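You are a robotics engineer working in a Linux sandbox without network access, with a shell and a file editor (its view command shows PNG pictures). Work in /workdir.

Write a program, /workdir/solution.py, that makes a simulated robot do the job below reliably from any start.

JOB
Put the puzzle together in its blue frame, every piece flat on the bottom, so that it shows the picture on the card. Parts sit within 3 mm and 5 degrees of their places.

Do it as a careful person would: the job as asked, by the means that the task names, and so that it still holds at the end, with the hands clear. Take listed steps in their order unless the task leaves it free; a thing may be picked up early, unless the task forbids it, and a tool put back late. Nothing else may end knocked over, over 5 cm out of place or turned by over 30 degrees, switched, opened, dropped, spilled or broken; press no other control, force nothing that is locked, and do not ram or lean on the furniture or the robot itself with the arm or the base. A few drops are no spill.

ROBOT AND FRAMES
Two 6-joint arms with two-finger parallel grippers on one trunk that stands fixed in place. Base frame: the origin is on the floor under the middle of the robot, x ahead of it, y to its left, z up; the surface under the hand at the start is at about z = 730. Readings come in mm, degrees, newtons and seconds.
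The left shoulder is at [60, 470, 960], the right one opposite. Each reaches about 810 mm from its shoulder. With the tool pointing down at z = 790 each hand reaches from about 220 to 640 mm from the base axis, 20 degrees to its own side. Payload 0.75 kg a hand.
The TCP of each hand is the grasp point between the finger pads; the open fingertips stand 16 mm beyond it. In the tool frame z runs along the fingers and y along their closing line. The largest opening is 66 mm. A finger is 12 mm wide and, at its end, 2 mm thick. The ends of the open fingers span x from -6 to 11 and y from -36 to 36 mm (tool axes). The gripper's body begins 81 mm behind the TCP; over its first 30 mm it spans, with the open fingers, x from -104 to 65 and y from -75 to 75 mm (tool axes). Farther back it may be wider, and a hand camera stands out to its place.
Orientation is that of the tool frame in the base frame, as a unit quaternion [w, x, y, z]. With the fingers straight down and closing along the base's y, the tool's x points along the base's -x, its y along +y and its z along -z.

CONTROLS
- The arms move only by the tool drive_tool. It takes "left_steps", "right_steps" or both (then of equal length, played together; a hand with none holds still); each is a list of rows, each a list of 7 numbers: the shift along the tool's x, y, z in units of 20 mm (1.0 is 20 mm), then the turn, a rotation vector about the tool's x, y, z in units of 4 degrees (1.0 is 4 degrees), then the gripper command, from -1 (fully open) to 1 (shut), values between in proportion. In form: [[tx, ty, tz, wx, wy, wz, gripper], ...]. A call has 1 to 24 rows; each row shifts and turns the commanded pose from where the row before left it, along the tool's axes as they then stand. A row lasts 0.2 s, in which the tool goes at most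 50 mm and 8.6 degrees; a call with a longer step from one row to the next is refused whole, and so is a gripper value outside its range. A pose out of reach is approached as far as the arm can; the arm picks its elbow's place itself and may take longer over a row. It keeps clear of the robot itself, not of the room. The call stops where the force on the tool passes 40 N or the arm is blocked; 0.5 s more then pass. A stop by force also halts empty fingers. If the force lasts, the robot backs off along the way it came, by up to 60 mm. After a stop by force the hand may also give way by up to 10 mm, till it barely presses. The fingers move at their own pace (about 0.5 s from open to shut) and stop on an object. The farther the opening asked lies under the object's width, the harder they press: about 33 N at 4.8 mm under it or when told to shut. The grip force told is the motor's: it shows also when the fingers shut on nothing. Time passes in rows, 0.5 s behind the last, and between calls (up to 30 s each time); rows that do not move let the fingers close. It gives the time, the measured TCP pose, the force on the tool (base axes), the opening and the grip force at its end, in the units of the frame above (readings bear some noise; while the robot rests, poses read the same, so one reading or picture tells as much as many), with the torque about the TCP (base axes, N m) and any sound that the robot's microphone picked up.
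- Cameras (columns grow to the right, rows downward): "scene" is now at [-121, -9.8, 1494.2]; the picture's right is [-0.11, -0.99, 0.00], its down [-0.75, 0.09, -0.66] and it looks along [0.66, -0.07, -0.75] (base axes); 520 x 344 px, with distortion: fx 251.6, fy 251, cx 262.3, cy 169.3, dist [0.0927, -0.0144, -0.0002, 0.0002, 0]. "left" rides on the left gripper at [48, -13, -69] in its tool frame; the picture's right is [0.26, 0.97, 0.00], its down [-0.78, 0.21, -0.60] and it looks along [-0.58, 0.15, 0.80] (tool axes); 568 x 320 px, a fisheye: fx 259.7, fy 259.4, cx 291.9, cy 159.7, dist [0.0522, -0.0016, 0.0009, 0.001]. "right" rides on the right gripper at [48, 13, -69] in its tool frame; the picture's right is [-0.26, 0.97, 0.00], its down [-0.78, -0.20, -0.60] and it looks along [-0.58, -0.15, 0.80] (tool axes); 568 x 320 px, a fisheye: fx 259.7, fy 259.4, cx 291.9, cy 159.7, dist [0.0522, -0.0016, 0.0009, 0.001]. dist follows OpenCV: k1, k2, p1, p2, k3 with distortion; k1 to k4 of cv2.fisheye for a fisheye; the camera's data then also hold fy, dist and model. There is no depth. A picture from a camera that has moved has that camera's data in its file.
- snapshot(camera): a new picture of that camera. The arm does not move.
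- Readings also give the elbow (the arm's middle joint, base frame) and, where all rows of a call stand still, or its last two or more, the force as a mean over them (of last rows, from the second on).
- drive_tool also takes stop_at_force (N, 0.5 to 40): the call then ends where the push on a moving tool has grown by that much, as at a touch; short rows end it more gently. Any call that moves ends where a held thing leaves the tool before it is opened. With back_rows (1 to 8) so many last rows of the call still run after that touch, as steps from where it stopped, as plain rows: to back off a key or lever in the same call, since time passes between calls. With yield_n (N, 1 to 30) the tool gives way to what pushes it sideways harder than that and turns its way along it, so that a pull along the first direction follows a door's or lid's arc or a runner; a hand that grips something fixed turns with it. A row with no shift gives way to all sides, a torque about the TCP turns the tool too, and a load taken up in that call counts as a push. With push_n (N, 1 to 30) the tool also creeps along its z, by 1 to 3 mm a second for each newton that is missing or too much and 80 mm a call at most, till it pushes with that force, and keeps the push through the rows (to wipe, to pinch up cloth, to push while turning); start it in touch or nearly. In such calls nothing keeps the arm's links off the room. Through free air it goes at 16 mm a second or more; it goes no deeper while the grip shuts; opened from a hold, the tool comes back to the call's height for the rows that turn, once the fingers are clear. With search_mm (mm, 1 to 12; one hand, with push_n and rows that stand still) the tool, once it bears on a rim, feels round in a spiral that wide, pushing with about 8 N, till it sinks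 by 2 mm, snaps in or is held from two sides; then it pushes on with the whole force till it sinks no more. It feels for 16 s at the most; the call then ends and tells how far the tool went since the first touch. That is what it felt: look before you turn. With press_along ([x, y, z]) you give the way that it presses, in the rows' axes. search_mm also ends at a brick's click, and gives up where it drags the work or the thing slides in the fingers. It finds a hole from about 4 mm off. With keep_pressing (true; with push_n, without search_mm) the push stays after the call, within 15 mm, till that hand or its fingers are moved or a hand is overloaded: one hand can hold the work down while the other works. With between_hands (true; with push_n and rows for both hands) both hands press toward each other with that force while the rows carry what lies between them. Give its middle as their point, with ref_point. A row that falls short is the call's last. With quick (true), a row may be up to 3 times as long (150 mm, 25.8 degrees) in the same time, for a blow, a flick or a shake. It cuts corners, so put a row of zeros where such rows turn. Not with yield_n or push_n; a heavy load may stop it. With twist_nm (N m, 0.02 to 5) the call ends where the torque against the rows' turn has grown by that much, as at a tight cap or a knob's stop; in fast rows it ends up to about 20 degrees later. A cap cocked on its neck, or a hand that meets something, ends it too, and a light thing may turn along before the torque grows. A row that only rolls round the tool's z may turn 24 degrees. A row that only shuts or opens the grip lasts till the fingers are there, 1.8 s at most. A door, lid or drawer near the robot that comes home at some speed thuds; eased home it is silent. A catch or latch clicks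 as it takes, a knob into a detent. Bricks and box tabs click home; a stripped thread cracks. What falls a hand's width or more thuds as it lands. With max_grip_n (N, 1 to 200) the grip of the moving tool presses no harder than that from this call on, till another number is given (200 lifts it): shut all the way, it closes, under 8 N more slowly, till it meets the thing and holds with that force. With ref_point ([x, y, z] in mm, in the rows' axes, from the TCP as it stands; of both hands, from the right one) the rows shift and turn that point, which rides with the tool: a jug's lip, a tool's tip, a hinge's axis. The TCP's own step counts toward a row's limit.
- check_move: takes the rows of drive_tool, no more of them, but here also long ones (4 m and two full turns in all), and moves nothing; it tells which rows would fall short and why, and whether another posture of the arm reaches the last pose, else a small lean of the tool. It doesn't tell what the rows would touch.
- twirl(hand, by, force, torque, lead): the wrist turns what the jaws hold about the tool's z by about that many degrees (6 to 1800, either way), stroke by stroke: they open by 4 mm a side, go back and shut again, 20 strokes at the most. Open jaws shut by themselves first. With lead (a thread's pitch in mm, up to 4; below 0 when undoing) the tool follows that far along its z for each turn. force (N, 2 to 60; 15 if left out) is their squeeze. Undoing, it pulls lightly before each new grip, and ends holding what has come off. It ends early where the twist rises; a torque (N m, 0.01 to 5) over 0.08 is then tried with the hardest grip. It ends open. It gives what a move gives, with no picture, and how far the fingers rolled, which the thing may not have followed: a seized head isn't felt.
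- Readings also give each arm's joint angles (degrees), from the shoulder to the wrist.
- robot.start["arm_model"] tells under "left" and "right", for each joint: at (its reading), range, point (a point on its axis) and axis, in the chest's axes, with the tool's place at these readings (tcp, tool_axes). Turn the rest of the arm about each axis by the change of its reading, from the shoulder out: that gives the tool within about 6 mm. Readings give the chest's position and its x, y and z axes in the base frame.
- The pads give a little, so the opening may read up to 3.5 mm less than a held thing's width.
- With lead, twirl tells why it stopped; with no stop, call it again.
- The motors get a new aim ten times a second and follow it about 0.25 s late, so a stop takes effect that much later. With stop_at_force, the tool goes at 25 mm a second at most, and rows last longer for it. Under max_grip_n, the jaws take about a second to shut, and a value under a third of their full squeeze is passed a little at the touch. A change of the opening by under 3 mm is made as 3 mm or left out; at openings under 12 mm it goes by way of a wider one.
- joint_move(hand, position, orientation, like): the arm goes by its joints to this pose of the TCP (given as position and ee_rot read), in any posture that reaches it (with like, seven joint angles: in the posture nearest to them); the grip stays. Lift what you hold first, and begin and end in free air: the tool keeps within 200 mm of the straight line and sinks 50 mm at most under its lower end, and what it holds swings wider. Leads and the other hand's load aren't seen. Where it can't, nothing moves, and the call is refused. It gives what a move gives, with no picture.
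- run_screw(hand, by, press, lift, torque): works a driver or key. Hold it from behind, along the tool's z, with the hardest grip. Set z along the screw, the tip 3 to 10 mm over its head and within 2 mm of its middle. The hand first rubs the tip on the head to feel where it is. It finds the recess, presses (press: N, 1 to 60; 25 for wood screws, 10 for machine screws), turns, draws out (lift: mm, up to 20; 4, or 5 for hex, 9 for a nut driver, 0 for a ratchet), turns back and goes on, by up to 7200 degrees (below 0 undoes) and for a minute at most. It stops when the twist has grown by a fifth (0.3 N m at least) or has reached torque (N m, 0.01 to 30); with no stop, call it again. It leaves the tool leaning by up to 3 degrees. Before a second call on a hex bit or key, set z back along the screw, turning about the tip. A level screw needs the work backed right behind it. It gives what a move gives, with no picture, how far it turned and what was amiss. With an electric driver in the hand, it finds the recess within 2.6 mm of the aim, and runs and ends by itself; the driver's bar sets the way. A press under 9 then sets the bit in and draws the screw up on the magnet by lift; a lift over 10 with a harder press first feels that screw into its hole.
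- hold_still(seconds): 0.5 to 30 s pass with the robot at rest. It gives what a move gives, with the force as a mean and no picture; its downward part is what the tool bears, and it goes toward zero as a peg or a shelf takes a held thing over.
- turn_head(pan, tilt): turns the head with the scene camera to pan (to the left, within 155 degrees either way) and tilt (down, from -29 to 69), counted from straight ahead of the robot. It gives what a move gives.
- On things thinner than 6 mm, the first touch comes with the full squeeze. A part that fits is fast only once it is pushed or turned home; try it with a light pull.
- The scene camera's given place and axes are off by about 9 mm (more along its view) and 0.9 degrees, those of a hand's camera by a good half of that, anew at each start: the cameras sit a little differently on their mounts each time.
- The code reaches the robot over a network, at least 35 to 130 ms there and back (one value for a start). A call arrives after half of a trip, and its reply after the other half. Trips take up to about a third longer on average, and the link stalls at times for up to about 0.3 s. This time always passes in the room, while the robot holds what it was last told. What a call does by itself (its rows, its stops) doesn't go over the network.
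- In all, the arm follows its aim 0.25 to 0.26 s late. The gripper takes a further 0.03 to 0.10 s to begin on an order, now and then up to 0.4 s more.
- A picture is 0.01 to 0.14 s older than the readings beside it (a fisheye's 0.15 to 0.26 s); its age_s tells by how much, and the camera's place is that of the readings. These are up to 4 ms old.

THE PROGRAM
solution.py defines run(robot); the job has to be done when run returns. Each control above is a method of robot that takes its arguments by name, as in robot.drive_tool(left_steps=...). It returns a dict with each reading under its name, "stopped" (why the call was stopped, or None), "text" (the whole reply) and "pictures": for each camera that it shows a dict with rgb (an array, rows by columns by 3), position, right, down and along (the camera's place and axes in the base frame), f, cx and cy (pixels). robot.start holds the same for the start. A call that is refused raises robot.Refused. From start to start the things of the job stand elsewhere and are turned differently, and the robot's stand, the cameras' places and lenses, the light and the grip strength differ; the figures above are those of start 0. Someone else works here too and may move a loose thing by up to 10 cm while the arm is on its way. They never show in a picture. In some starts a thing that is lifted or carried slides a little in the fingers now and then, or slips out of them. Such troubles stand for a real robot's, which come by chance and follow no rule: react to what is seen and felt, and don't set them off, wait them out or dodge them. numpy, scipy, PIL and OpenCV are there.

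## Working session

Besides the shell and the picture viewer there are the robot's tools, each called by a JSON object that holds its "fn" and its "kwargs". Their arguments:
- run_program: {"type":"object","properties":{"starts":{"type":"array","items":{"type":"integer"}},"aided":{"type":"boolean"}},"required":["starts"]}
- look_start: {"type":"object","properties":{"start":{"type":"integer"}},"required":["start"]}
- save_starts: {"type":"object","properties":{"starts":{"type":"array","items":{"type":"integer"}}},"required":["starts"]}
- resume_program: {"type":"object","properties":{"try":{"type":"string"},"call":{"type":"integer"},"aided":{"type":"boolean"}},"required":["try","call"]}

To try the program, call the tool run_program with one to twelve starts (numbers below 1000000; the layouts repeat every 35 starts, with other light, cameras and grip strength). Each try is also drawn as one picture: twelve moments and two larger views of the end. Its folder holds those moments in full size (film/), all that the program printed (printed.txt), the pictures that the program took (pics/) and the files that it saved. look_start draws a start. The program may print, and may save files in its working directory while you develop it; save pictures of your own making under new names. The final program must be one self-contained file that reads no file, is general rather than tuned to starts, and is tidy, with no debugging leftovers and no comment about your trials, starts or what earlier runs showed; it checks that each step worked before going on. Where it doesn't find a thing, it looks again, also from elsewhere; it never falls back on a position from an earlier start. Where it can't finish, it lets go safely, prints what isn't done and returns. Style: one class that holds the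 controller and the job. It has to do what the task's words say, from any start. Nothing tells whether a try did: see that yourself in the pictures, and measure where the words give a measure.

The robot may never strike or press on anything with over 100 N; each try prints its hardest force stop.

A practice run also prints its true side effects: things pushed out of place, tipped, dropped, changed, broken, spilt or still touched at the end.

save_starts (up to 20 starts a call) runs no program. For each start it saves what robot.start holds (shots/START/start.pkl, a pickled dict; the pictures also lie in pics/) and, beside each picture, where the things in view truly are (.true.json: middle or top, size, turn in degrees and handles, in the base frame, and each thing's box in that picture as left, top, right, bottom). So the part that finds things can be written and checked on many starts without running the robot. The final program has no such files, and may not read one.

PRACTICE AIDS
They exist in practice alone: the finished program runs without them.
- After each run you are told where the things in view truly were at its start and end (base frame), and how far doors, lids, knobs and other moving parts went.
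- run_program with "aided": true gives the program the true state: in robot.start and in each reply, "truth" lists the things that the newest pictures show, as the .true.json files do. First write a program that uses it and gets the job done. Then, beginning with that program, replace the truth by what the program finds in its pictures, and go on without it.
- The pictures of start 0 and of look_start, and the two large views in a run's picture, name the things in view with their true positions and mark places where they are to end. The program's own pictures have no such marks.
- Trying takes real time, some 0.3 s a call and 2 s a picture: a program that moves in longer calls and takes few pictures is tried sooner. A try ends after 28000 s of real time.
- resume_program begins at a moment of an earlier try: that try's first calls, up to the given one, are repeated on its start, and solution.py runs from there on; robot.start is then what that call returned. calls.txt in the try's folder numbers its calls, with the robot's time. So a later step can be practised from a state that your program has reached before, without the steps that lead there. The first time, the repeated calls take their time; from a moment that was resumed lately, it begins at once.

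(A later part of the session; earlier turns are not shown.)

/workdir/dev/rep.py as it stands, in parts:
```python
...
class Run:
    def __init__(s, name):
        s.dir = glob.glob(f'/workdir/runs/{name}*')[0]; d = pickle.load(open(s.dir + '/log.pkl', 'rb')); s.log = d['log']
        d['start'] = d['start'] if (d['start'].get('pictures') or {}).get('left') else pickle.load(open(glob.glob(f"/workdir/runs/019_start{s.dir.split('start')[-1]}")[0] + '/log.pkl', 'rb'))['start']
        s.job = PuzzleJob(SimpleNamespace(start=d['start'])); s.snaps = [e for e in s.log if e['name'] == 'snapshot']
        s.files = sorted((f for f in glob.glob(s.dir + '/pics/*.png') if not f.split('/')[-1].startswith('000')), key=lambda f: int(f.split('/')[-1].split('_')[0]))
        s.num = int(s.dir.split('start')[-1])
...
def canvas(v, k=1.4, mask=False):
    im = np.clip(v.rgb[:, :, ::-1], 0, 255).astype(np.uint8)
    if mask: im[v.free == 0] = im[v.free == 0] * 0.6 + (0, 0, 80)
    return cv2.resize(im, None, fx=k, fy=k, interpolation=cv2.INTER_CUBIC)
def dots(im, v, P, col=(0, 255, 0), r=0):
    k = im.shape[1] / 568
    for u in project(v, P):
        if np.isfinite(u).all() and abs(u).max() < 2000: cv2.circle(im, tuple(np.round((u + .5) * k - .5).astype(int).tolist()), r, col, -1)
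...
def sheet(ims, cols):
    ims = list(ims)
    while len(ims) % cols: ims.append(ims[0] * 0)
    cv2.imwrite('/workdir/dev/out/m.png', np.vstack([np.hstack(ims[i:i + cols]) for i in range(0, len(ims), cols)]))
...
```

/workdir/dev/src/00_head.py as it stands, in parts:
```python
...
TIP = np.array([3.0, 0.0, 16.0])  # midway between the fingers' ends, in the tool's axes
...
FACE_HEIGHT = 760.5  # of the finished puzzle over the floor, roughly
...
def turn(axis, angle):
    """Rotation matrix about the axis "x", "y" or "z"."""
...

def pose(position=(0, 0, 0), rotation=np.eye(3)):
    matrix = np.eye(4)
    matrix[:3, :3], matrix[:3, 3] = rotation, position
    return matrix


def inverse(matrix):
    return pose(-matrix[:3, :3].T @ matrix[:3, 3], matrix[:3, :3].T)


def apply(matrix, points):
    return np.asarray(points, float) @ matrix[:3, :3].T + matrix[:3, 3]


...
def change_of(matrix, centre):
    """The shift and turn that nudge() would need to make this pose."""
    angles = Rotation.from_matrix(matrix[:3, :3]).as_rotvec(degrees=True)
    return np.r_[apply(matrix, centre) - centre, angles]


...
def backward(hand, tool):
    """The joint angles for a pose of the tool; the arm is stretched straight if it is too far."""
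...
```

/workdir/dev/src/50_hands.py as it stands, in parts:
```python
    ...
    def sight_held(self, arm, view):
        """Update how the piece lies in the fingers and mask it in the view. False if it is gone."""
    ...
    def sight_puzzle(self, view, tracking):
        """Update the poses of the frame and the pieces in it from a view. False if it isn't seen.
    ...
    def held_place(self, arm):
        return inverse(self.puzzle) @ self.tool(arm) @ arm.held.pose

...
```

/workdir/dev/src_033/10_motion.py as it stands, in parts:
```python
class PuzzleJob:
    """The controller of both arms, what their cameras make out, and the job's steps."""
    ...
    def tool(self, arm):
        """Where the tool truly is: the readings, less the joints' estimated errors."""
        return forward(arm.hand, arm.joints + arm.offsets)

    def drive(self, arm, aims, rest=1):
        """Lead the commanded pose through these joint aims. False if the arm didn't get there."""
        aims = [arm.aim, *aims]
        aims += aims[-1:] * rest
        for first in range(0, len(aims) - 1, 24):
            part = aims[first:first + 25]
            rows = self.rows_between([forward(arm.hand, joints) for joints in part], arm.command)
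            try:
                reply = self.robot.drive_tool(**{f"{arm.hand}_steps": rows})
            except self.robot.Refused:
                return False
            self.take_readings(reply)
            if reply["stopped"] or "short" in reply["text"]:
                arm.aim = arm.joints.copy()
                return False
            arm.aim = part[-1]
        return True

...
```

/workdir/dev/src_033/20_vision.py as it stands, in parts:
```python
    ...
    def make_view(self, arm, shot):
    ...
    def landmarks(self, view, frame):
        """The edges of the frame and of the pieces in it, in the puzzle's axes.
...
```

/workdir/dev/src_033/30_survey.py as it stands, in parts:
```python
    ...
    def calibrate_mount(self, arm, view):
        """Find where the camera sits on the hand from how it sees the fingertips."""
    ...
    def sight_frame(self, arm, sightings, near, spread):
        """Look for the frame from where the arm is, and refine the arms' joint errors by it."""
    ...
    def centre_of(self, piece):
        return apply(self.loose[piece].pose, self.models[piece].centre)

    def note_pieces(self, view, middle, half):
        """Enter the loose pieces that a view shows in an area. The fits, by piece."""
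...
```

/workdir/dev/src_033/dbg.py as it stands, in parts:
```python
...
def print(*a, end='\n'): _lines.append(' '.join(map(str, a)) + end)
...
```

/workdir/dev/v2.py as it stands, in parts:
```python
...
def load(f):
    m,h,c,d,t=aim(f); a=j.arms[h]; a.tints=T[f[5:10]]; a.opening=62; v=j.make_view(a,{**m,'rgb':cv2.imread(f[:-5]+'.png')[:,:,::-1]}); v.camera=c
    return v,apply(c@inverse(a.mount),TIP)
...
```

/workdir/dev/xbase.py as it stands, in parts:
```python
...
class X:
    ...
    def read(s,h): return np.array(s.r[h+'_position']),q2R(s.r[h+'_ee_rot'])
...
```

```bash
cd /workdir/dev; cat > w2.py <<'EOF'
exec(open('rep.py').read())
import os
PuzzleJob.note=lambda s,*a: print('   ',*a)
def cam(m): return pose(m['position'],Rotation.from_matrix(np.array([m['right'],m['down'],m['along']]).T).as_matrix())
start=pickle.load(open('../runs/035_start105012/log.pkl','rb'))['start']
j=PuzzleJob(SimpleNamespace(start=start)); m0={h:a.mount.copy() for h,a in j.arms.items()}
print([j.calibrate_mount(a,j.make_view(a,start['pictures'][h])) for h,a in j.arms.items()],[change_of(inverse(m0[h])@a.mount,np.zeros(3)) for h,a in j.arms.items()])
fs=sorted((int(os.path.basename(f).split('_')[0]),f) for f in glob.glob('../runs/034_start105012/pics/*.png'))[2:]
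def view(i,op=66):
    f=fs[i][1]; h='left' if 'left' in f else 'right'; arm=j.arms[h]; m=json.load(open(f[:-4]+'.json')); arm.joints=backward(h,cam(m)@inverse(m0[h])); arm.opening=op
    return j.make_view(arm,{**m,'rgb':cv2.imread(f)[:,:,::-1]})
S=[]
for i in range(1,11):
    v=view(i); j.look=lambda a:v
    _,fit=j.sight_frame(v.arm,S,j.frame if S else pose((400,-180,FACE_HEIGHT),turn('z',-90)),70 if S else 150)
    print(i,v.arm.hand,fit and round(fit.support,2),v.arm.offsets,S and j.frame[:3,3])
j.placed={p:np.eye(4) for p in (8,9,10,11)}
arm=j.arms['left']; ims=[]
v=view(132,60); f=j.note_pieces(v,np.array([355,117]),(100,100))[4]; print(f.support,j.centre_of(4),change_of(inverse(j.frame)@f.pose,np.zeros(3)))
arm.held=SimpleNamespace(piece=4,width=46,pose=inverse(j.tool(arm))@f.pose)
j.sight_held(arm,view(133,45)); j.puzzle=j.frame
pickle.dump(dict(arms=j.arms,frame=j.frame,puzzle=j.puzzle,placed=j.placed),open('w2.pkl','wb'))
for i in range(134,146):
    v=view(i,45); print(i,j.sight_held(arm,v),j.sight_puzzle(v,i>134),change_of(inverse(j.frame)@j.puzzle,np.zeros(3)),change_of(j.held_place(arm),j.models[4].centre))
    if i in (134,135,138,143):
        im=canvas(v,mask=True); dots(im,v,apply(j.puzzle,j.landmarks(v,j.puzzle)['point']),r=1); dots(im,v,apply(j.frame,j.landmarks(v,j.frame)['point']),(255,0,255),r=1); ims.append(im)
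sheet(ims,2)
EOF
python w2.py
```

```text
[np.True_, np.True_] [array([ 2.93,  1.88,  6.76, -0.26,  0.18, -0.09]), array([-3.26,  4.51,  5.78, -0.16,  0.05,  0.18])]
1 right None [0. 0. 0. 0. 0. 0.] []
2 right 1.0 [ 0.01 -0.1  -0.1  -0.48 -0.45 -0.42] [432.88 -75.95 760.47]
3 right 0.99 [-0.    0.07 -0.3  -0.53 -0.3  -0.48] [433.73 -76.7  760.22]
4 right 0.96 [ 0.05 -0.04 -0.16 -0.4  -0.52  0.13] [433.61 -75.22 760.81]
5 right 0.99 [ 0.04 -0.02 -0.17 -0.35 -0.47 -0.01] [433.53 -75.21 760.9 ]
6 right 0.94 [ 0.02  0.04 -0.24 -0.41 -0.35 -0.22] [433.52 -75.8  760.7 ]
7 left 0.93 [ 0.28 -0.09 -0.03 -0.67  0.58  2.28] [431.13 -73.83 760.71]
8 left 0.94 [ 0.53  0.08 -0.24 -0.92  0.62  2.68] [432.16 -74.77 760.61]
9 left 0.99 [ 0.53  0.04 -0.11 -0.91  0.48  2.7 ] [432.39 -75.28 760.36]
10 left 1.0 [ 0.56  0.08 -0.09 -0.95  0.39  2.67] [432.6  -75.95 760.01]
0.9840637450199203 [349.05 120.   755.63] [-119.73  -80.33   -5.03    0.31    0.5     1.62]
    held [-0.47 -0.03 -0.08 -0.27 -0.09  0.55] 0.9785407725321889
    held [-0.    0.1   0.28 -0.2   0.03  0.02] 0.9098712446351931
    frame [-2.4  -1.68  0.43  0.06  0.3  -0.17] 0.9206642066420664 998
134 True True [-2.4  -1.68  0.43  0.06  0.3  -0.17] [-4.94 -8.25 44.26 -2.21 -1.08 -1.14]
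    held [-0.01  0.02  0.15  0.52  0.33 -0.02] 0.935064935064935
    frame [ 0.55  0.19 -0.   -0.05 -0.   -0.05] 0.8864678899082569 773
135 True True [-1.85 -1.49  0.43  0.    0.3  -0.22] [ -5.8  -11.65   8.4   -0.61   0.49  -0.19]
    held [ 0.13 -0.21  0.07  1.11  0.88  0.4 ] 0.9004329004329005
    frame [ 0.04  0.13 -0.28 -0.04  0.   -0.05] 0.8842482100238663 741
136 True True [-1.82 -1.36  0.14 -0.04  0.31 -0.27] [ -5.12 -11.7    7.55   0.15   1.86  -0.27]
    held [ 0.34 -0.4   0.67  0.75  2.09  0.73] 0.9177489177489178
    frame [ 0.12  0.39  0.16 -0.03 -0.   -0.02] 0.8795180722891566 730
137 True True [-1.69 -0.96  0.3  -0.07  0.3  -0.29] [ -4.41 -11.82   6.91   0.03   3.15  -0.19]
    held [ 0.04 -0.09 -0.11  0.69  0.05  0.16] 0.9307359307359307
    frame [ 0.19  0.91  0.03 -0.01  0.02  0.01] 0.8223760092272203 713
138 True True [-1.49 -0.05  0.33 -0.08  0.32 -0.28] [ -4.39 -11.84   7.7   -0.58   1.05  -0.39]
    held [ 0.14 -0.27  0.05  1.21  0.53  0.45] 0.9353448275862069
    frame [ 0.24  0.13  0.14 -0.   -0.   -0.06] 0.8234597156398105 695
139 True True [-1.25  0.08  0.47 -0.08  0.32 -0.34] [ -3.94 -12.1    7.05  -0.01   1.92  -0.48]
    held [ 0.39 -0.39  0.57  1.05  1.99  0.74] 0.9826839826839827
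    frame [ 0.38  0.15 -0.11  0.01 -0.02 -0.04] 0.8201438848920863 684
140 True True [-0.87  0.23  0.36 -0.07  0.3  -0.37] [ -2.8  -12.14   6.48  -0.07   3.18  -0.55]
    held [-0.02 -2.73  2.69  1.07  2.83 -0.62] 0.9605263157894737
    frame [ 0.01 -0.44 -0.08 -0.   -0.06 -0.08] 0.8331454340473506 739
141 True True [-0.87 -0.21  0.27 -0.08  0.24 -0.45] [  0.52 -10.03   6.01   0.33   3.    -1.68]
    held [-1.16 -1.01  1.79  3.14 -4.62 -0.76] 0.9820627802690582
    frame [-0.82  0.09  0.01  0.08  0.14 -0.44] 0.7097480832420592 648
142 True True [-1.69 -0.11  0.29  0.    0.38 -0.89] [  2.54 -10.94   2.25   1.9   -4.91  -0.03]
    held [ 0.06 -0.06 -0.02  0.95 -0.39  0.24] 0.9865470852017937
    frame [-0.12 -0.61  0.35  0.   -0.06 -0.07] 0.7316129032258064 567
143 True True [-1.82 -0.73  0.64  0.    0.32 -0.97] [  3.37 -10.56   0.96  -0.07  -1.04  -0.46]
    held [ 0.   -0.05 -0.09  0.46 -0.19  0.1 ] 0.9865470852017937
    frame [-0.22 -0.03  0.02  0.02 -0.02 -0.02] 0.7684931506849315 561
144 True True [-2.04 -0.75  0.66  0.03  0.3  -0.99] [  3.46 -10.7    0.65  -0.32  -0.82  -0.6 ]
    held [-0.   -0.02 -0.04  0.11 -0.04  0.03] 0.9820627802690582
    frame [-0.13 -0.1  -0.11  0.01  0.   -0.01] 0.7722222222222223 556
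145 True True [-2.17 -0.85  0.55  0.04  0.3  -1.  ] [  3.41 -10.9    0.53  -0.28  -0.74  -0.81]
```

View /workdir/dev/out/m.png

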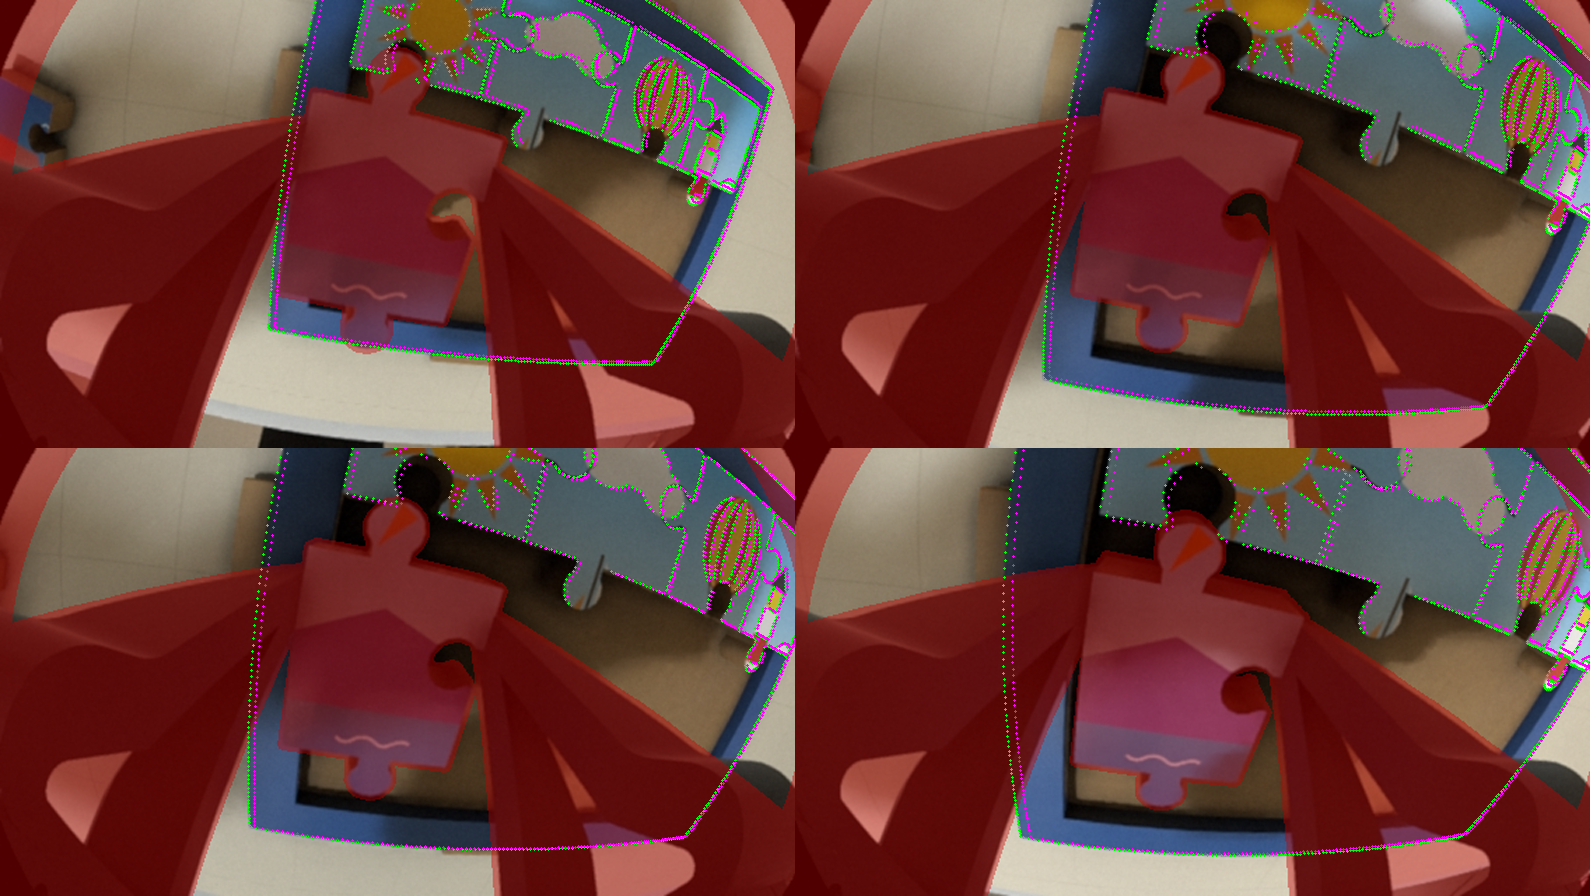

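```bash
cd /workdir/dev; python - <<'EOF'
exec(open('rep.py').read())
j=PuzzleJob(SimpleNamespace(start=pickle.load(open('../runs/035_start105012/log.pkl','rb'))['start']))
def cam(m): return pose(m['position'],Rotation.from_matrix(np.array([m['right'],m['down'],m['along']]).T).as_matrix())
import os
fs=sorted((int(os.path.basename(f).split('_')[0]),f) for f in glob.glob('../runs/034_start105012/pics/*.png'))[2:]
calls=[0]+[l.split()[0] for l in open('../runs/034_start105012/calls.txt') if 'snap' in l]
for i in [*range(54,60),*range(89,120),*range(205,216)]:
    m=json.load(open(fs[i][1][:-4]+'.json')); T=cam(m)@inverse(j.arms['left'].mount); print(i,calls[i],apply(T,TIP).round(),backward('left',T).round(1))
L=pickle.load(open('../runs/035_start105012/log.pkl','rb'))['log']
print([e['rep']['text'] for e in L if e['rep'].get('stopped')][0][:400])
import collections,re
c=collections.Counter()
for f in glob.glob('../runs/0*/notes.txt'):
    for l in open(f):
        if l.startswith('STOP'): c[re.sub(r'[-\d.]+','#',l.split('time_s')[0])[:230]]+=1
for k,v in c.most_common(): print(v,k)
EOF
```

```text
54 131 [617. 264. 791.] [-22.1  53.   54.2   5.1  65.3 153.1]
55 133 [620. 266. 758.] [-21.8  55.5  56.1   5.4  59.7 152.8]
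56 135 [617. 266. 747.] [-21.9  55.9  57.6   5.5  57.6 152.5]
57 138 [617. 267. 777.] [-22.   52.9  57.4   5.7  61.1 152.7]
58 141 [311. 125. 783.] [ -48.2   23.   115.7  -23.3   29.1 -120.3]
59 146 [312. 122. 784.] [ -45.5   22.8  118.3  -39.9   26.6 -102.8]
89 219 [572.  12. 798.] [ -35.5   61.2   44.2  -27.1   48.6 -131.9]
90 221 [569.  21. 763.] [ -35.2   62.    49.5  -29.6   42.6 -127.7]
91 223 [567.  20. 748.] [ -35.3   63.3   50.1  -31.3   40.8 -125.4]
92 226 [566.  21. 779.] [ -35.2   59.9   50.7  -29.6   43.7 -127.6]
93 229 [394. 228. 782.] [-49.1  21.6 128.5  80.8  25.6  56.2]
94 234 [383. 229. 773.] [-50.9  22.9 131.3  91.7  26.7  43. ]
95 238 [403. 233. 789.] [-21.1  37.6  91.3 -28.6  70.4  10.4]
96 240 [417. 236. 765.] [-20.1  43.1  86.6 -28.4  71.1  11.6]
97 242 [419. 238. 765.] [-19.8  43.1  86.5 -28.3  71.1  11.5]
98 244 [421. 237. 766.] [-19.8  43.1  86.1 -28.3  71.4  11.2]
99 246 [421. 238. 767.] [-19.8  43.1  85.9 -28.1  71.7  10.7]
100 248 [422. 238. 769.] [-19.9  43.1  85.4 -27.7  72.3  10.7]
101 250 [423. 238. 772.] [-19.6  43.1  84.9 -28.1  72.8  11.1]
102 252 [423. 228. 760.] [-20.6  44.7  84.5 -28.9  71.   11.4]
103 255 [424. 229. 793.] [-20.6  40.5  84.9 -28.   73.8   9. ]
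104 258 [416.  -2. 805.] [-59.5  49.5  60.6  20.1  61.  106.4]
105 260 [415.   6. 768.] [-58.6  51.8  63.1  19.2  56.8 110.1]
106 262 [416.   7. 767.] [-55.5  54.   57.4   8.6  62.3 119.5]
107 264 [409.  15. 778.] [-55.5  51.1  60.7   8.   62.7 120. ]
108 267 [299. 116. 767.] [-56.4  30.2 103.3   0.4  45.1 122.6]
109 272 [304. 111. 774.] [-56.2  29.  103.9   0.5  43.1 121.7]
110 275 [432. -37. 829.] [-53.   72.3  11.3  -2.5 111.   21. ]
111 277 [ 438. -139.  825.] [-57.1  73.3  11.3  -4.  110.3  17.8]
112 282 [294. 111. 783.] [-58.2  29.4 100.9   2.5  50.3 118.3]
113 284 [304. 112. 756.] [-56.8  32.9 101.1   2.2  45.2 119.9]
114 286 [303. 112. 743.] [-56.7  34.5 101.1   1.6  43.9 120.6]
115 288 [305. 112. 743.] [-56.3  34.6 100.9   1.2  44.  120.8]
116 290 [305. 111. 746.] [-56.5  34.2 100.9   1.2  44.2 120.6]
117 292 [305. 111. 750.] [-56.5  33.8 100.9   1.2  44.6 120.6]
118 295 [307. 111. 788.] [-56.5  28.8 100.7   1.6  49.1 120.6]
119 297 [421.  11. 803.] [-52.7  57.   43.5   1.5  78.8 124.9]
205 503 [310. 219. 777.] [-45.7  21.  117.9   1.9  42.1 -24.3]
206 505 [317. 221. 754.] [-44.1  24.  118.9   0.5  36.4 -21.8]
207 507 [319. 219. 744.] [-43.9  25.9 118.4   0.   34.5 -21.5]
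208 509 [322. 217. 746.] [-44.   25.7 118.4   0.4  34.  -21.6]
209 511 [320. 219. 762.] [-43.9  23.2 118.4   0.4  37.3 -21.9]
210 513 [319. 219. 763.] [-44.2  22.9 118.4   0.6  37.7 -21.6]
211 515 [319. 217. 751.] [-44.1  24.9 118.4  -0.2  35.3 -21.5]
212 517 [318. 222. 765.] [-43.9  22.6 118.4   0.5  38.6 -21.6]
213 519 [318. 220. 750.] [-44.   25.1 118.4  -0.   35.9 -21.3]
214 522 [317. 222. 783.] [-44.   19.9 118.1   0.3  41.8 -21.4]
215 524 [373.  16. 803.] [-55.9  50.1  56.8   0.7  73.6  32.8]
time_s: 86.8
left_position: [433.0, 416.3, 1032.3]
left_ee_rot: [-0.03, 0.733, -0.679, 0.035]
left_ft_force: [1.9, 0.8, 1.0]
left_torque: [-0.09, 0.0, 0.02]
left_gripper_width: 66.0
left_finger_force: 0.0
left_joint angles: [8.5, 0.1, 0.0, 95.4, -0.6, 79.3, 102.8]
left_elbow: [119.0, 460.9, 1260.1]
right_position: [480.4, -21.5, 812.6]
right_ee_rot: [-0.105, 0.685, 0.713, 0.104]
right_ft_force: [-
32 STOP  stopped in row # (right hand): the force on the tool passed its limit at # N (the readings are from after the stop); the commanded pose is now the measured one 
13 STOP  stopped in row # (right hand): the held thing left the tool; the commanded pose is now the measured one 
7 STOP  stopped in row # (left hand): the held thing left the tool; the commanded pose is now the measured one 
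5 STOP  None 
1 STOP  stopped in row # (left hand): the force on the tool passed its limit at # N (the readings are from after the stop); the commanded pose is now the measured one 
```

```bash
cd /workdir/dev; cat > ../solution.py <<'EOF'
def run(robot):
    print([l for l in robot.start["text"].split("\n") if not l.startswith(("right", "chest", "head"))])
EOF
python - <<'EOF'
exec(open('rep.py').read())
leads=[]
for f in sorted(glob.glob('../runs/0[23]*/log.pkl')):
    try: L=pickle.load(open(f,'rb'))['log']
    except Exception as e: continue
    for i,e in enumerate(L):
        if e['name']=='drive_tool' and 'short' in e['rep']['text']: print(f[8:-8],i+1,[l[:300] for l in e['rep']['text'].split('\n') if 'short' in l])
    l=np.array([e['state']['arms'][e['kw']['camera']].lead for e in L if 'state' in e]); leads.append(l); print(f[8:-8].replace('_start',':'),abs(l).max().round(1),end=' | ')
l=np.concatenate(leads); print(); print(np.percentile(l,(0.1,1,10,50,90,99,99.9),axis=0))
EOF
```

```text
020:2 0.8 | 021:12 2.4 | 021:17 2.0 | 021:21 2.5 | 021:22 2.5 | 021:27 2.0 | 021:29 2.6 | 021:30 2.0 | 021:34 1.5 | 021:4 2.3 | 021:5 2.7 | 022:10 2.0 | 022:11 1.8 | 022:13 2.7 | 022:15 1.8 | 022:18 1.6 | 022:19 2.0 | 022:47 2.0 | 022:56 2.3 | 022:6 1.9 | 022:64 2.8 | 022:65 1.8 | 022:8 1.8 | 023:20 2.2 | 023:23 1.9 | 023:24 1.8 | 023:25 1.6 | 023:26 2.3 | 023:31 2.5 | 023:32 2.0 | 023:33 2.9 | 023:40 2.4 | 023:49 1.9 | 023:62 2.0 | 023:91 1.9 | 025:4212 3.2 | 026:4212 2.5 | 027:4212 2.5 | 028:14 1.4 | 028:21 1.9 | 028:27 2.4 | 028:3 2.3 | 028:30 3.1 | 028:33 1.8 | 028:4212 2.4 | 028:9 2.3 | 029:21 2.2 | 029:34 1.9 | 029:5 2.3 | 029_start56 127 ['left hand out of reach, approached as far as the arm can: row 2 (row 2: joint 2 at its end (1 is at the shoulder); short by 5.0 mm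 and 1.0 degrees)']
029_start56 128 ['left hand out of reach, approached as far as the arm can: row 1 (row 1: joint 2 at its end (1 is at the shoulder); short by 8.0 mm and 1.0 degrees)']
029:56 2.5 | 035:104031 2.1 | 035:105012 2.3 | 036:104031 0.6 | 037:104031 0.6 | 
[[-0.55 -1.45 -1.67 -2.44 -1.11 -2.17]
 [-0.38 -0.77 -0.63 -1.73 -0.76 -0.71]
 [-0.11 -0.23 -0.09 -0.86 -0.32 -0.19]
 [ 0.09  0.24  0.38 -0.24  0.11  0.26]
 [ 0.29  0.61  1.    0.49  0.51  0.77]
 [ 0.52  0.89  1.82  1.4   0.92  1.51]
 [ 0.7   1.17  2.62  2.74  1.5   2.31]]
```

{"fn": "resume_program", "kwargs": {"try": "034_start105012", "call": 230}}

```text
start 105012: the program ran to its end; ended at 295 s after 0 calls; force stops 0; side effects: puzzle a2 is still touched; picture: runs/038_start105012/film.png
truly, at the start (base frame, mm): puzzle piece middle [331.0, 212.0, 747.0], turned -24.0 degrees; puzzle piece middle [574.0, 5.0, 747.0], turned 18.0 degrees; puzzle piece middle [437.0, -269.0, 747.0], turned 7.0 degrees; puzzle piece middle [463.0, 113.0, 747.0], turned 20.0 degrees; puzzle piece middle [325.0, -392.0, 747.0], turned 1.0 degrees; puzzle piece middle [439.0, 325.0, 743.0], turned 102.0 degrees; puzzle piece middle [436.0, -419.0, 747.0], turned 124.0 degrees; puzzle piece middle [622.0, 268.0, 744.0], turned 1.0 degrees; puzzle piece middle [513.0, 221.0, 747.0], turned 47.0 degrees; puzzle piece middle [552.0, -277.0, 747.0], turned -45.0 degrees; puzzle piece middle [345.0, -300.0, 747.0], turned -163.0 degrees; puzzle frame middle [430.0, -75.0, 745.0], turned -90.0 degrees; cream project board middle [430.0, -75.0, 737.0], turned -90.0 degrees
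truly, at the end (base frame, mm): puzzle piece middle [331.0, 212.0, 747.0], turned -24.0 degrees; puzzle piece middle [424.0, 223.0, 762.0], turned 90.0 degrees; puzzle piece middle [481.0, -5.0, 752.0], turned -90.0 degrees; puzzle piece middle [408.0, 188.0, 747.0], turned 76.0 degrees; puzzle piece middle [580.0, -510.0, 738.0], turned -170.0 degrees; puzzle piece middle [474.0, -48.0, 752.0], turned -90.0 degrees; puzzle piece middle [439.0, 325.0, 743.0], turned 102.0 degrees; puzzle piece middle [436.0, -419.0, 747.0], turned 124.0 degrees; puzzle piece middle [481.0, -99.0, 752.0], turned -90.0 degrees; puzzle piece middle [513.0, 221.0, 747.0], turned 47.0 degrees; puzzle piece middle [552.0, -277.0, 747.0], turned -45.0 degrees; puzzle piece middle [474.0, -149.0, 752.0], turned -90.0 degrees; puzzle frame middle [430.0, -75.0, 745.0], turned -90.0 degrees; cream project board middle [430.0, -75.0, 737.0], turned -90.0 degrees; harbour picture card middle [768.0, -6.0, 841.0], turned -66.0 degrees; box of coloured card middle [295.0, -880.0, 769.0], turned 180.0 degrees
['time_s: 294.5', 'left_position: [392.4, 219.5, 774.7]', 'left_ee_rot: [0.018, 0.948, 0.014, 0.319]', 'left_ft_force: [-8.0, 7.9, 20.6]', 'left_torque: [-0.12, 0.1, 0.0]', 'left_gripper_width: 45.2', 'left_finger_force: 28.0', 'left_joint angles: [49.2, 26.7, 0.0, 126.4, -91.3, 26.2, -44.2]', 'left_elbow: [182.9, 327.0, 1201.0]', "left joints allow a turn about the tool's z of: [130.0, -220.0]"]
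```

{"fn": "resume_program", "kwargs": {"try": "034_start105012", "call": 231}}

```text
start 105012: the program ran to its end; ended at 296 s after 0 calls; force stops 0; side effects: puzzle a2 is still touched; picture: runs/039_start105012/film.png
truly, at the start (base frame, mm): puzzle piece middle [331.0, 212.0, 747.0], turned -24.0 degrees; puzzle piece middle [574.0, 5.0, 747.0], turned 18.0 degrees; puzzle piece middle [437.0, -269.0, 747.0], turned 7.0 degrees; puzzle piece middle [463.0, 113.0, 747.0], turned 20.0 degrees; puzzle piece middle [325.0, -392.0, 747.0], turned 1.0 degrees; puzzle piece middle [439.0, 325.0, 743.0], turned 102.0 degrees; puzzle piece middle [436.0, -419.0, 747.0], turned 124.0 degrees; puzzle piece middle [622.0, 268.0, 744.0], turned 1.0 degrees; puzzle piece middle [513.0, 221.0, 747.0], turned 47.0 degrees; puzzle piece middle [552.0, -277.0, 747.0], turned -45.0 degrees; puzzle piece middle [345.0, -300.0, 747.0], turned -163.0 degrees; puzzle frame middle [430.0, -75.0, 745.0], turned -90.0 degrees; cream project board middle [430.0, -75.0, 737.0], turned -90.0 degrees
truly, at the end (base frame, mm): puzzle piece middle [331.0, 212.0, 747.0], turned -24.0 degrees; puzzle piece middle [424.0, 223.0, 762.0], turned 90.0 degrees; puzzle piece middle [481.0, -5.0, 752.0], turned -90.0 degrees; puzzle piece middle [408.0, 188.0, 748.0], turned 76.0 degrees; puzzle piece middle [580.0, -510.0, 738.0], turned -170.0 degrees; puzzle piece middle [474.0, -48.0, 752.0], turned -90.0 degrees; puzzle piece middle [439.0, 325.0, 743.0], turned 102.0 degrees; puzzle piece middle [436.0, -419.0, 747.0], turned 124.0 degrees; puzzle piece middle [481.0, -99.0, 752.0], turned -90.0 degrees; puzzle piece middle [513.0, 221.0, 747.0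], turned 47.0 degrees; puzzle piece middle [552.0, -277.0, 747.0], turned -45.0 degrees; puzzle piece middle [474.0, -149.0, 752.0], turned -90.0 degrees; puzzle frame middle [430.0, -75.0, 745.0], turned -90.0 degrees; cream project board middle [430.0, -75.0, 737.0], turned -90.0 degrees; harbour picture card middle [768.0, -6.0, 841.0], turned -66.0 degrees; box of coloured card middle [295.0, -880.0, 769.0], turned 180.0 degrees
['time_s: 295.7', 'left_position: [393.4, 219.4, 771.8]', 'left_ee_rot: [0.021, 0.946, 0.012, 0.323]', 'left_ft_force: [-3.5, 4.4, 24.4]', 'left_torque: [-0.17, -0.16, 0.09]', 'left_gripper_width: 45.2', 'left_finger_force: 28.2', 'left_joint angles: [49.1, 27.4, 0.0, 126.6, -94.5, 26.2, -41.3]', 'left_elbow: [184.9, 326.0, 1199.0]', "left joints allow a turn about the tool's z of: [130.0, -210.0]"]
```

```bash
cd /workdir/dev; grep -n "def resting_places" -A22 src/40_plan.py; grep -n "def plan(" -A60 src/40_plan.py; sed -n 150,200p src/30_survey.py
```

```text
72:    def resting_places(self, piece):
73-        """Free flat spots on the board, or in the empty part of the frame, to put a piece down."""
74-        spots = []
75-        for x, y in grid(np.arange(-320, 321, 16), np.arange(-120, 121, 15)):
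76-            if abs(x) < 49 and abs(y) < 23:
77-                spot = np.array([x, y, 0.0])
78-                if any(np.linalg.norm(self.models[other].outline - spot, axis=1).min() < 55
79-                       or painted(self.models[other].mask, spot) for other in self.placed):
80-                    continue
81-            elif np.linalg.norm(np.maximum(np.abs((x, y)) - RIM_OUTER, 0)) > 64:
82-                spot = np.array([x, y, BOARD_Z + THICKNESS])
83-            else:
84-                continue
85-            spot = apply(self.frame, spot)
86-            if all(np.linalg.norm(apply(known.pose, self.models[other].outline) - spot, axis=1).min() > 52
87-                   for other, known in self.loose.items() if other != piece):
88-                spots.append(spot)
89-        return spots
90-
91-    def plan(self, piece, away):
92-        """(arm, grip, resting pose) for the piece's next move; no resting pose means into the frame.
93-
94-        away: the piece has to be laid down outside the frame.
91:    def plan(self, piece, away):
92-        """(arm, grip, resting pose) for the piece's next move; no resting pose means into the frame.
93-
94-        away: the piece has to be laid down outside the frame.
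95-        """
96-        now = self.loose[piece].pose
97-        behind = [normal for normal, _, joint in piece_sides(piece) if joint and joint[2] in self.placed]
98-        finishes = self.options(piece, self.frame, [
99-            (cost + 0.7 * (not any(normal @ grip.facing > 0.5 for normal in behind)), arm, grip)
100-            for cost, arm, grip in self.choices(piece, self.models[piece].shallow_grips)], loose=False)
101-        if not finishes:
102-            return None
103-        plans = [] if away else [(*option, None) for option in self.options(piece, now, finishes)]
104-        if not plans or plans[0][0] > finishes[0][0] + DETOUR_COST:
105-            plans += self.detours(piece, finishes[:16], away)
106-        refused = []
107-        for _, arm, grip, rest in sorted(plans, key=lambda each: each[0]):
108-            if (arm.hand, id(grip)) in refused:
109-                continue
110-            if not self.allowed(arm, now @ grip.tool):
111-                refused.append((arm.hand, id(grip)))
112-            elif self.allowed(arm, (self.frame if rest is None else rest) @ grip.tool):
113-                return arm, grip, rest
114-        return None
115-
116-    def detours(self, piece, finishes, away):
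117-        """(cost, arm, grip, resting pose) for moves that lay a piece ready for one of these grips."""
118-        def awkwardness(spot):
119-            reaches = [np.linalg.norm((spot - SHOULDERS[arm.hand])[:2])
120-                       for _, arm, _ in starts[:1] + finishes[:1]]
121-            return max(abs(reach - 430) for reach in reaches) + max(320 - spot[0], 0)
122-
123-        model, plans = self.models[piece], []
124-        starts = self.options(piece, self.loose[piece].pose, self.choices(piece, model.deep_grips))[:24]
125-        spots = [spot for spot in self.resting_places(piece) if not (away and self.is_in_frame(spot))]
126-        for spot, yaw in itertools.product(sorted(spots, key=awkwardness)[:12], range(0, 360, 30)):
127-            rest = pose(spot, turn("z", yaw)) @ pose(-model.centre)
128-            seconds = self.options(piece, rest, finishes, loose=False)
129-            firsts = self.options(piece, rest, starts, loose=False)[:4] if seconds else []
130-            plans += [(seconds[0][0] + DETOUR_COST + (cost - starts[0][0]) / 2, arm, grip, rest)
131-                      for cost, arm, grip in firsts]
132-        return plans
133-
134-    def plan_touch(self, piece, place, point):
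135-        """(arm, tool pose) that sets the fingertips on a point, both in the axes of a pose.
136-        (None, None) if neither arm can."""
137-        rotations = [upright(heading, lean) for heading in range(0, 360, 15) for lean in (5, 15, 25, 33, 40)]
138-        touches = [SimpleNamespace(tool=pose(point - rotation @ TIP, rotation)) for rotation in rotations]
139-        choices = [(3 * touch.tool[2, 0] + self.effort(arm, place @ touch.tool) / 100, arm, touch)
140-                   for arm in self.arms.values() for touch in touches]
141-        for _, arm, touch in self.options(piece, place, choices, loose=False)[:24:3]:
142-            if self.allowed(arm, place @ touch.tool):
143-                return arm, touch.tool
144-        return None, None
145-
146-    def is_even_way(self, piece, shift):
147-        """Whether a loose piece would slide by a shift without meeting a step or straying from the
148-        board, and end with even ground around it for the fingers."""
149-        model, place = self.models[piece], inverse(self.frame) @ self.loose[piece].pose
150-        track = np.linspace(0, 1, 11)[:, None] * (shift @ self.frame[:3, :3])
151-        outline, middles = apply(place, model.outline), apply(place, model.centre) + track
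            centre = apply(fit.pose, self.models[piece].centre)
            rivals = [other for other in self.loose
                      if (other == piece) != (np.linalg.norm(self.centre_of(other) - centre) < 30)]
            if piece in fits or quality < 0.9 or any(
                    other in fits or self.loose[other].quality > quality for other in rivals):
                continue
            for other in rivals:
                del self.loose[other]
            fits[piece], doubt = fit, fit.doubt[:3].max() + fit.doubt[3:].max()
            known = self.loose.get(piece)
            if known is None or doubt < known.doubt:
                self.loose[piece] = SimpleNamespace(pose=fit.pose, quality=quality, doubt=doubt)
            self.loose[piece].quality = max(quality, known.quality if known else 0)
        return fits

    def note_fallen(self, view, piece, middle):
        """Enter a piece that a view shows on top of other things near a spot. False if it doesn't."""
        fits = [self.fit_piece(view, piece, start)
                for _, _, start in self.match_pieces(view, middle, (120, 120), [piece], True)[:6]]
        self.note("FALLEN", piece, [round(fit.support, 2) for fit in fits])
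        best = max(fits, key=lambda fit: fit.support, default=None)
        if best and best.support > 0.5:
            self.loose[piece] = SimpleNamespace(pose=best.pose, quality=1.0 + 0.3 * best.support, doubt=0.0)
        return piece in self.loose

    def view_spot(self, target, distance, variant=0, leans=(0, 15, 30, 45)):
        """Look at a point with the nearer arm that can; variants look from other sides."""
        for arm in sorted(self.arms.values(), key=lambda arm: np.linalg.norm(SHOULDERS[arm.hand] - target)):
            spots = self.viewpoints(arm, target, distance, leans)
            ranked = sorted(spots, key=lambda key: self.effort(arm, spots[key]) + 5 * abs(key[1] - 15))
            if ranked and self.travel(arm, spots[ranked[3 * variant % len(ranked)]]):
                return self.look(arm)
        return None

    def survey(self, wanted):
        """Look over the table, from new sides each round, till these pieces are surely found."""
        def missing():
            return [piece for piece in wanted if piece not in self.placed
                    and (piece not in self.loose or self.loose[piece].quality < (1.0, 0.9)[variant > 0])]

        stations = [(-290, -130), (-350, 0), (-290, 140), (0, 160), (290, 140), (350, 0), (290, -130),
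                    (0, -130)]
        if self.arms["left"].parked:
            stations.reverse()
        for variant in range(3):
            for x, y in stations:
                if not missing():
                    return
                target = apply(self.frame, (x, y, 0))
                target[0] = max(target[0], 250)
                view = self.view_spot(target, 300, variant)
```

{"fn": "resume_program", "kwargs": {"try": "034_start105012", "call": 233}}

```text
start 105012: the program ran to its end; ended at 299 s after 0 calls; force stops 0; side effects: none; picture: runs/040_start105012/film.png
truly, at the start (base frame, mm): puzzle piece middle [331.0, 212.0, 747.0], turned -24.0 degrees; puzzle piece middle [574.0, 5.0, 747.0], turned 18.0 degrees; puzzle piece middle [437.0, -269.0, 747.0], turned 7.0 degrees; puzzle piece middle [463.0, 113.0, 747.0], turned 20.0 degrees; puzzle piece middle [325.0, -392.0, 747.0], turned 1.0 degrees; puzzle piece middle [439.0, 325.0, 743.0], turned 102.0 degrees; puzzle piece middle [436.0, -419.0, 747.0], turned 124.0 degrees; puzzle piece middle [622.0, 268.0, 744.0], turned 1.0 degrees; puzzle piece middle [513.0, 221.0, 747.0], turned 47.0 degrees; puzzle piece middle [552.0, -277.0, 747.0], turned -45.0 degrees; puzzle piece middle [345.0, -300.0, 747.0], turned -163.0 degrees; puzzle frame middle [430.0, -75.0, 745.0], turned -90.0 degrees; cream project board middle [430.0, -75.0, 737.0], turned -90.0 degrees
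truly, at the end (base frame, mm): puzzle piece middle [331.0, 212.0, 747.0], turned -24.0 degrees; puzzle piece middle [417.0, 229.0, 756.0], turned 76.0 degrees; puzzle piece middle [481.0, -5.0, 752.0], turned -90.0 degrees; puzzle piece middle [405.0, 189.0, 747.0], turned 75.0 degrees; puzzle piece middle [580.0, -510.0, 738.0], turned -170.0 degrees; puzzle piece middle [474.0, -48.0, 752.0], turned -90.0 degrees; puzzle piece middle [439.0, 325.0, 743.0], turned 102.0 degrees; puzzle piece middle [436.0, -419.0, 747.0], turned 124.0 degrees; puzzle piece middle [481.0, -99.0, 752.0], turned -90.0 degrees; puzzle piece middle [513.0, 221.0, 747.0], turned 47.0 degrees; puzzle piece middle [552.0, -277.0, 747.0], turned -45.0 degrees; puzzle piece middle [474.0, -149.0, 752.0], turned -90.0 degrees; puzzle frame middle [430.0, -75.0, 745.0], turned -90.0 degrees; cream project board middle [430.0, -75.0, 737.0], turned -90.0 degrees; box of coloured card middle [295.0, -880.0, 769.0], turned 180.0 degrees
['time_s: 298.7', 'left_position: [371.6, 229.4, 783.6]', 'left_ee_rot: [0.017, 0.948, 0.006, 0.318]', 'left_ft_force: [2.9, -4.1, -6.8]', 'left_torque: [0.13, -0.15, 0.05]', 'left_gripper_width: 55.2', 'left_finger_force: 0.2', 'left_joint angles: [50.8, 23.0, 0.0, 131.2, -92.0, 26.7, -42.7]', 'left_elbow: [168.9, 337.0, 1213.0]', "left joints allow a turn about the tool's z of: [130.0, -220.0]"]
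```

{"fn": "resume_program", "kwargs": {"try": "034_start105012", "call": 227}}

```text
start 105012: the program ran to its end; ended at 288 s after 0 calls; force stops 0; side effects: puzzle a2 is still touched; picture: runs/041_start105012/film.png
truly, at the start (base frame, mm): puzzle piece middle [331.0, 212.0, 747.0], turned -24.0 degrees; puzzle piece middle [574.0, 5.0, 747.0], turned 18.0 degrees; puzzle piece middle [437.0, -269.0, 747.0], turned 7.0 degrees; puzzle piece middle [463.0, 113.0, 747.0], turned 20.0 degrees; puzzle piece middle [325.0, -392.0, 747.0], turned 1.0 degrees; puzzle piece middle [439.0, 325.0, 743.0], turned 102.0 degrees; puzzle piece middle [436.0, -419.0, 747.0], turned 124.0 degrees; puzzle piece middle [622.0, 268.0, 744.0], turned 1.0 degrees; puzzle piece middle [513.0, 221.0, 747.0], turned 47.0 degrees; puzzle piece middle [552.0, -277.0, 747.0], turned -45.0 degrees; puzzle piece middle [345.0, -300.0, 747.0], turned -163.0 degrees; puzzle frame middle [430.0, -75.0, 745.0], turned -90.0 degrees; cream project board middle [430.0, -75.0, 737.0], turned -90.0 degrees
truly, at the end (base frame, mm): puzzle piece middle [331.0, 212.0, 747.0], turned -24.0 degrees; puzzle piece middle [470.0, 138.0, 778.0], turned -122.0 degrees; puzzle piece middle [481.0, -5.0, 752.0], turned -90.0 degrees; puzzle piece middle [421.0, 173.0, 747.0], turned 60.0 degrees; puzzle piece middle [580.0, -510.0, 738.0], turned -170.0 degrees; puzzle piece middle [474.0, -48.0, 752.0], turned -90.0 degrees; puzzle piece middle [439.0, 325.0, 743.0], turned 102.0 degrees; puzzle piece middle [436.0, -419.0, 747.0], turned 124.0 degrees; puzzle piece middle [481.0, -99.0, 752.0], turned -90.0 degrees; puzzle piece middle [513.0, 221.0, 747.0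], turned 47.0 degrees; puzzle piece middle [552.0, -277.0, 747.0], turned -45.0 degrees; puzzle piece middle [474.0, -149.0, 752.0], turned -90.0 degrees; puzzle frame middle [430.0, -75.0, 745.0], turned -90.0 degrees; cream project board middle [430.0, -75.0, 737.0], turned -90.0 degrees; harbour picture card middle [768.0, -6.0, 841.0], turned -66.0 degrees; box of coloured card middle [295.0, -880.0, 769.0], turned 180.0 degrees
['time_s: 287.7', 'left_position: [471.9, 127.5, 810.3]', 'left_ee_rot: [0.191, 0.275, 0.941, 0.043]', 'left_ft_force: [7.2, -7.4, -4.7]', 'left_torque: [0.11, 0.15, 0.12]', 'left_gripper_width: 45.0', 'left_finger_force: 27.8', 'left_joint angles: [45.2, 37.0, 0.0, 87.3, -22.9, 40.9, 28.0]', 'left_elbow: [220.9, 308.0, 1164.0]', "left joints allow a turn about the tool's z of: [200.0, -140.0]"]
```

{"fn": "resume_program", "kwargs": {"try": "034_start105012", "call": 232}}

```text
start 105012: the program ran to its end; ended at 297 s after 0 calls; force stops 0; side effects: none; picture: runs/042_start105012/film.png
truly, at the start (base frame, mm): puzzle piece middle [331.0, 212.0, 747.0], turned -24.0 degrees; puzzle piece middle [574.0, 5.0, 747.0], turned 18.0 degrees; puzzle piece middle [437.0, -269.0, 747.0], turned 7.0 degrees; puzzle piece middle [463.0, 113.0, 747.0], turned 20.0 degrees; puzzle piece middle [325.0, -392.0, 747.0], turned 1.0 degrees; puzzle piece middle [439.0, 325.0, 743.0], turned 102.0 degrees; puzzle piece middle [436.0, -419.0, 747.0], turned 124.0 degrees; puzzle piece middle [622.0, 268.0, 744.0], turned 1.0 degrees; puzzle piece middle [513.0, 221.0, 747.0], turned 47.0 degrees; puzzle piece middle [552.0, -277.0, 747.0], turned -45.0 degrees; puzzle piece middle [345.0, -300.0, 747.0], turned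 -163.0 degrees; puzzle frame middle [430.0, -75.0, 745.0], turned -90.0 degrees; cream project board middle [430.0, -75.0, 737.0], turned -90.0 degrees
truly, at the end (base frame, mm): puzzle piece middle [331.0, 212.0, 747.0], turned -24.0 degrees; puzzle piece middle [417.0, 228.0, 756.0], turned 75.0 degrees; puzzle piece middle [481.0, -5.0, 752.0], turned -90.0 degrees; puzzle piece middle [408.0, 188.0, 747.0], turned 76.0 degrees; puzzle piece middle [580.0, -510.0, 738.0], turned -170.0 degrees; puzzle piece middle [474.0, -48.0, 752.0], turned -90.0 degrees; puzzle piece middle [439.0, 325.0, 743.0], turned 102.0 degrees; puzzle piece middle [436.0, -419.0, 747.0], turned 124.0 degrees; puzzle piece middle [481.0, -99.0, 752.0], turned -90.0 degrees; puzzle piece middle [513.0, 221.0, 747.0], turned 47.0 degrees; puzzle piece middle [552.0, -277.0, 747.0], turned -45.0 degrees; puzzle piece middle [474.0, -149.0, 752.0], turned -90.0 degrees; puzzle frame middle [430.0, -75.0, 745.0], turned -90.0 degrees; cream project board middle [430.0, -75.0, 737.0], turned -90.0 degrees; harbour picture card middle [768.0, -6.0, 841.0], turned -66.0 degrees; box of coloured card middle [295.0, -880.0, 769.0], turned 180.0 degrees
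['time_s: 297.3', 'left_position: [393.0, 219.9, 771.6]', 'left_ee_rot: [0.018, 0.947, 0.011, 0.321]', 'left_ft_force: [-1.2, 1.1, -0.8]', 'left_mean force: [-0.88, 1.35, 0.3]', 'left_torque: [0.03, -0.11, 0.01]', 'left_gripper_width: 55.2', 'left_finger_force: 0.0', 'left_joint angles: [49.1, 27.3, 0.0, 126.5, -93.5, 26.2, -42.4]', 'left_elbow: [185.0, 326.0, 1198.8]', "left hand out of reach, approached as far as the arm can: row 1 (row 1: the arm can't take that pose from this posture; short by 0.0 mm and 3.0 degrees)", "left joints allow a turn about the tool's z of: [130.0, -210.0]"]
```

```bash
cd /workdir/dev; cat > ../solution.py <<'EOF'
def run(robot):
    def go(tag, rows):
        r = robot.drive_tool(left_steps=rows)
        print(tag, r["time_s"], r["left_position"], r["left_ee_rot"], r["stopped"], [l[:420] for l in r["text"].split("\n") if "short" in l])
    go("still", [[0, 0, 0, 0, 0, 0, -1]])
    go("up", [[0, 2, -0.5, 0, 0, 0, -1]] * 8)
    go("out", [[-2, 0, 0, 0, 0, 0, -1]] * 10)
    go("still", [[0, 0, 0, 0, 0, 0, -1]])
    go("back", [[2, 0, 0, 0, 0, 0, -1]] * 10)
    go("out and back", [[-2, 0, 0, 0, 0, 0, -1]] * 11 + [[2, 0, 0, 0, 0, 0, -1]] * 11)
    go("roll", [[0, 0, 0, 0, 0, 5, -1]] * 11)
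    go("roll back", [[0, 0, 0, 0, 0, -5, -1]] * 11)
EOF
```

```text
(no output)
```

{"fn": "run_program", "kwargs": {"starts": [0], "aided": true}}

```text
start 0: the program ran to its end; ended at 17 s after 8 calls; force stops 0; side effects: none; picture: runs/043_start0/film.png
truly, at the start (base frame, mm): puzzle piece middle [315.0, 137.0, 747.0], turned -67.0 degrees; puzzle piece middle [325.0, -30.0, 747.0], turned 104.0 degrees; puzzle piece middle [458.0, -497.0, 747.0], turned -57.0 degrees; puzzle piece middle [556.0, -19.0, 747.0], turned 111.0 degrees; puzzle piece middle [569.0, -600.0, 746.0], turned -85.0 degrees; puzzle piece middle [327.0, -506.0, 747.0], turned -90.0 degrees; puzzle piece middle [629.0, 133.0, 743.0], turned -177.0 degrees; puzzle piece middle [414.0, -635.0, 738.0], turned -105.0 degrees; puzzle piece middle [499.0, 127.0, 747.0], turned 86.0 degrees; puzzle piece middle [416.0, 51.0, 747.0], turned -14.0 degrees; puzzle piece middle [605.0, -378.0, 746.0], turned -10.0 degrees; puzzle piece middle [340.0, -427.0, 747.0], turned -103.0 degrees; puzzle frame middle [430.0, -225.0, 745.0], turned -90.0 degrees; cream project board middle [430.0, -225.0, 737.0], turned -90.0 degrees
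truly, at the end (base frame, mm): puzzle piece middle [315.0, 137.0, 747.0], turned -67.0 degrees; puzzle piece middle [325.0, -30.0, 747.0], turned 104.0 degrees; puzzle piece middle [458.0, -497.0, 747.0], turned -57.0 degrees; puzzle piece middle [556.0, -19.0, 747.0], turned 111.0 degrees; puzzle piece middle [569.0, -600.0, 746.0], turned -85.0 degrees; puzzle piece middle [327.0, -506.0, 747.0], turned -90.0 degrees; puzzle piece middle [629.0, 133.0, 743.0], turned -177.0 degrees; puzzle piece middle [414.0, -635.0, 738.0], turned -105.0 degrees; puzzle piece middle [499.0, 127.0, 747.0], turned 86.0 degrees; puzzle piece middle [416.0, 51.0, 747.0], turned -14.0 degrees; puzzle piece middle [605.0, -378.0, 746.0], turned -10.0 degrees; puzzle piece middle [340.0, -427.0, 747.0], turned -103.0 degrees; puzzle frame middle [430.0, -225.0, 745.0], turned -90.0 degrees; cream project board middle [430.0, -225.0, 737.0], turned -90.0 degrees
still 0.8 [322.3, 144.1, 1000.7] [-0.005, 0.002, 1.0, 0.005] None []
up 3.0 [322.9, 462.9, 1078.3] [-0.015, 0.001, 1.0, -0.001] None []
out 5.2 [571.0, 460.9, 1079.6] [-0.009, 0.002, 1.0, 0.0] None ['left hand out of reach, approached as far as the arm can: row 7 (row 7: the arm is stretched; short by 34.0 mm and 0.0 degrees)']
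still 5.9 [570.9, 461.0, 1079.7] [-0.01, 0.002, 1.0, 0.0] None []
back 8.8 [171.3, 463.8, 1085.5] [0.0, 0.002, 1.0, -0.001] None []
out and back 11.8 [571.1, 461.3, 1079.6] [-0.009, 0.003, 1.0, 0.0] None ['left hand out of reach, approached as far as the arm can: row 11 (row 11: joint 5 at its end (1 is at the shoulder); short by 39.0 mm and 0.0 degrees)']
roll 14.2 [574.7, 461.9, 1067.0] [0.001, 0.999, 0.036, -0.018] None ['left hand out of reach, approached as far as the arm can: row 9 (row 9: joint 6 at its end (1 is at the shoulder); short by 1.0 mm and 4.0 degrees)']
roll back 16.9 [572.9, 462.3, 1074.2] [-0.011, -0.37, 0.929, 0.003] None []
```

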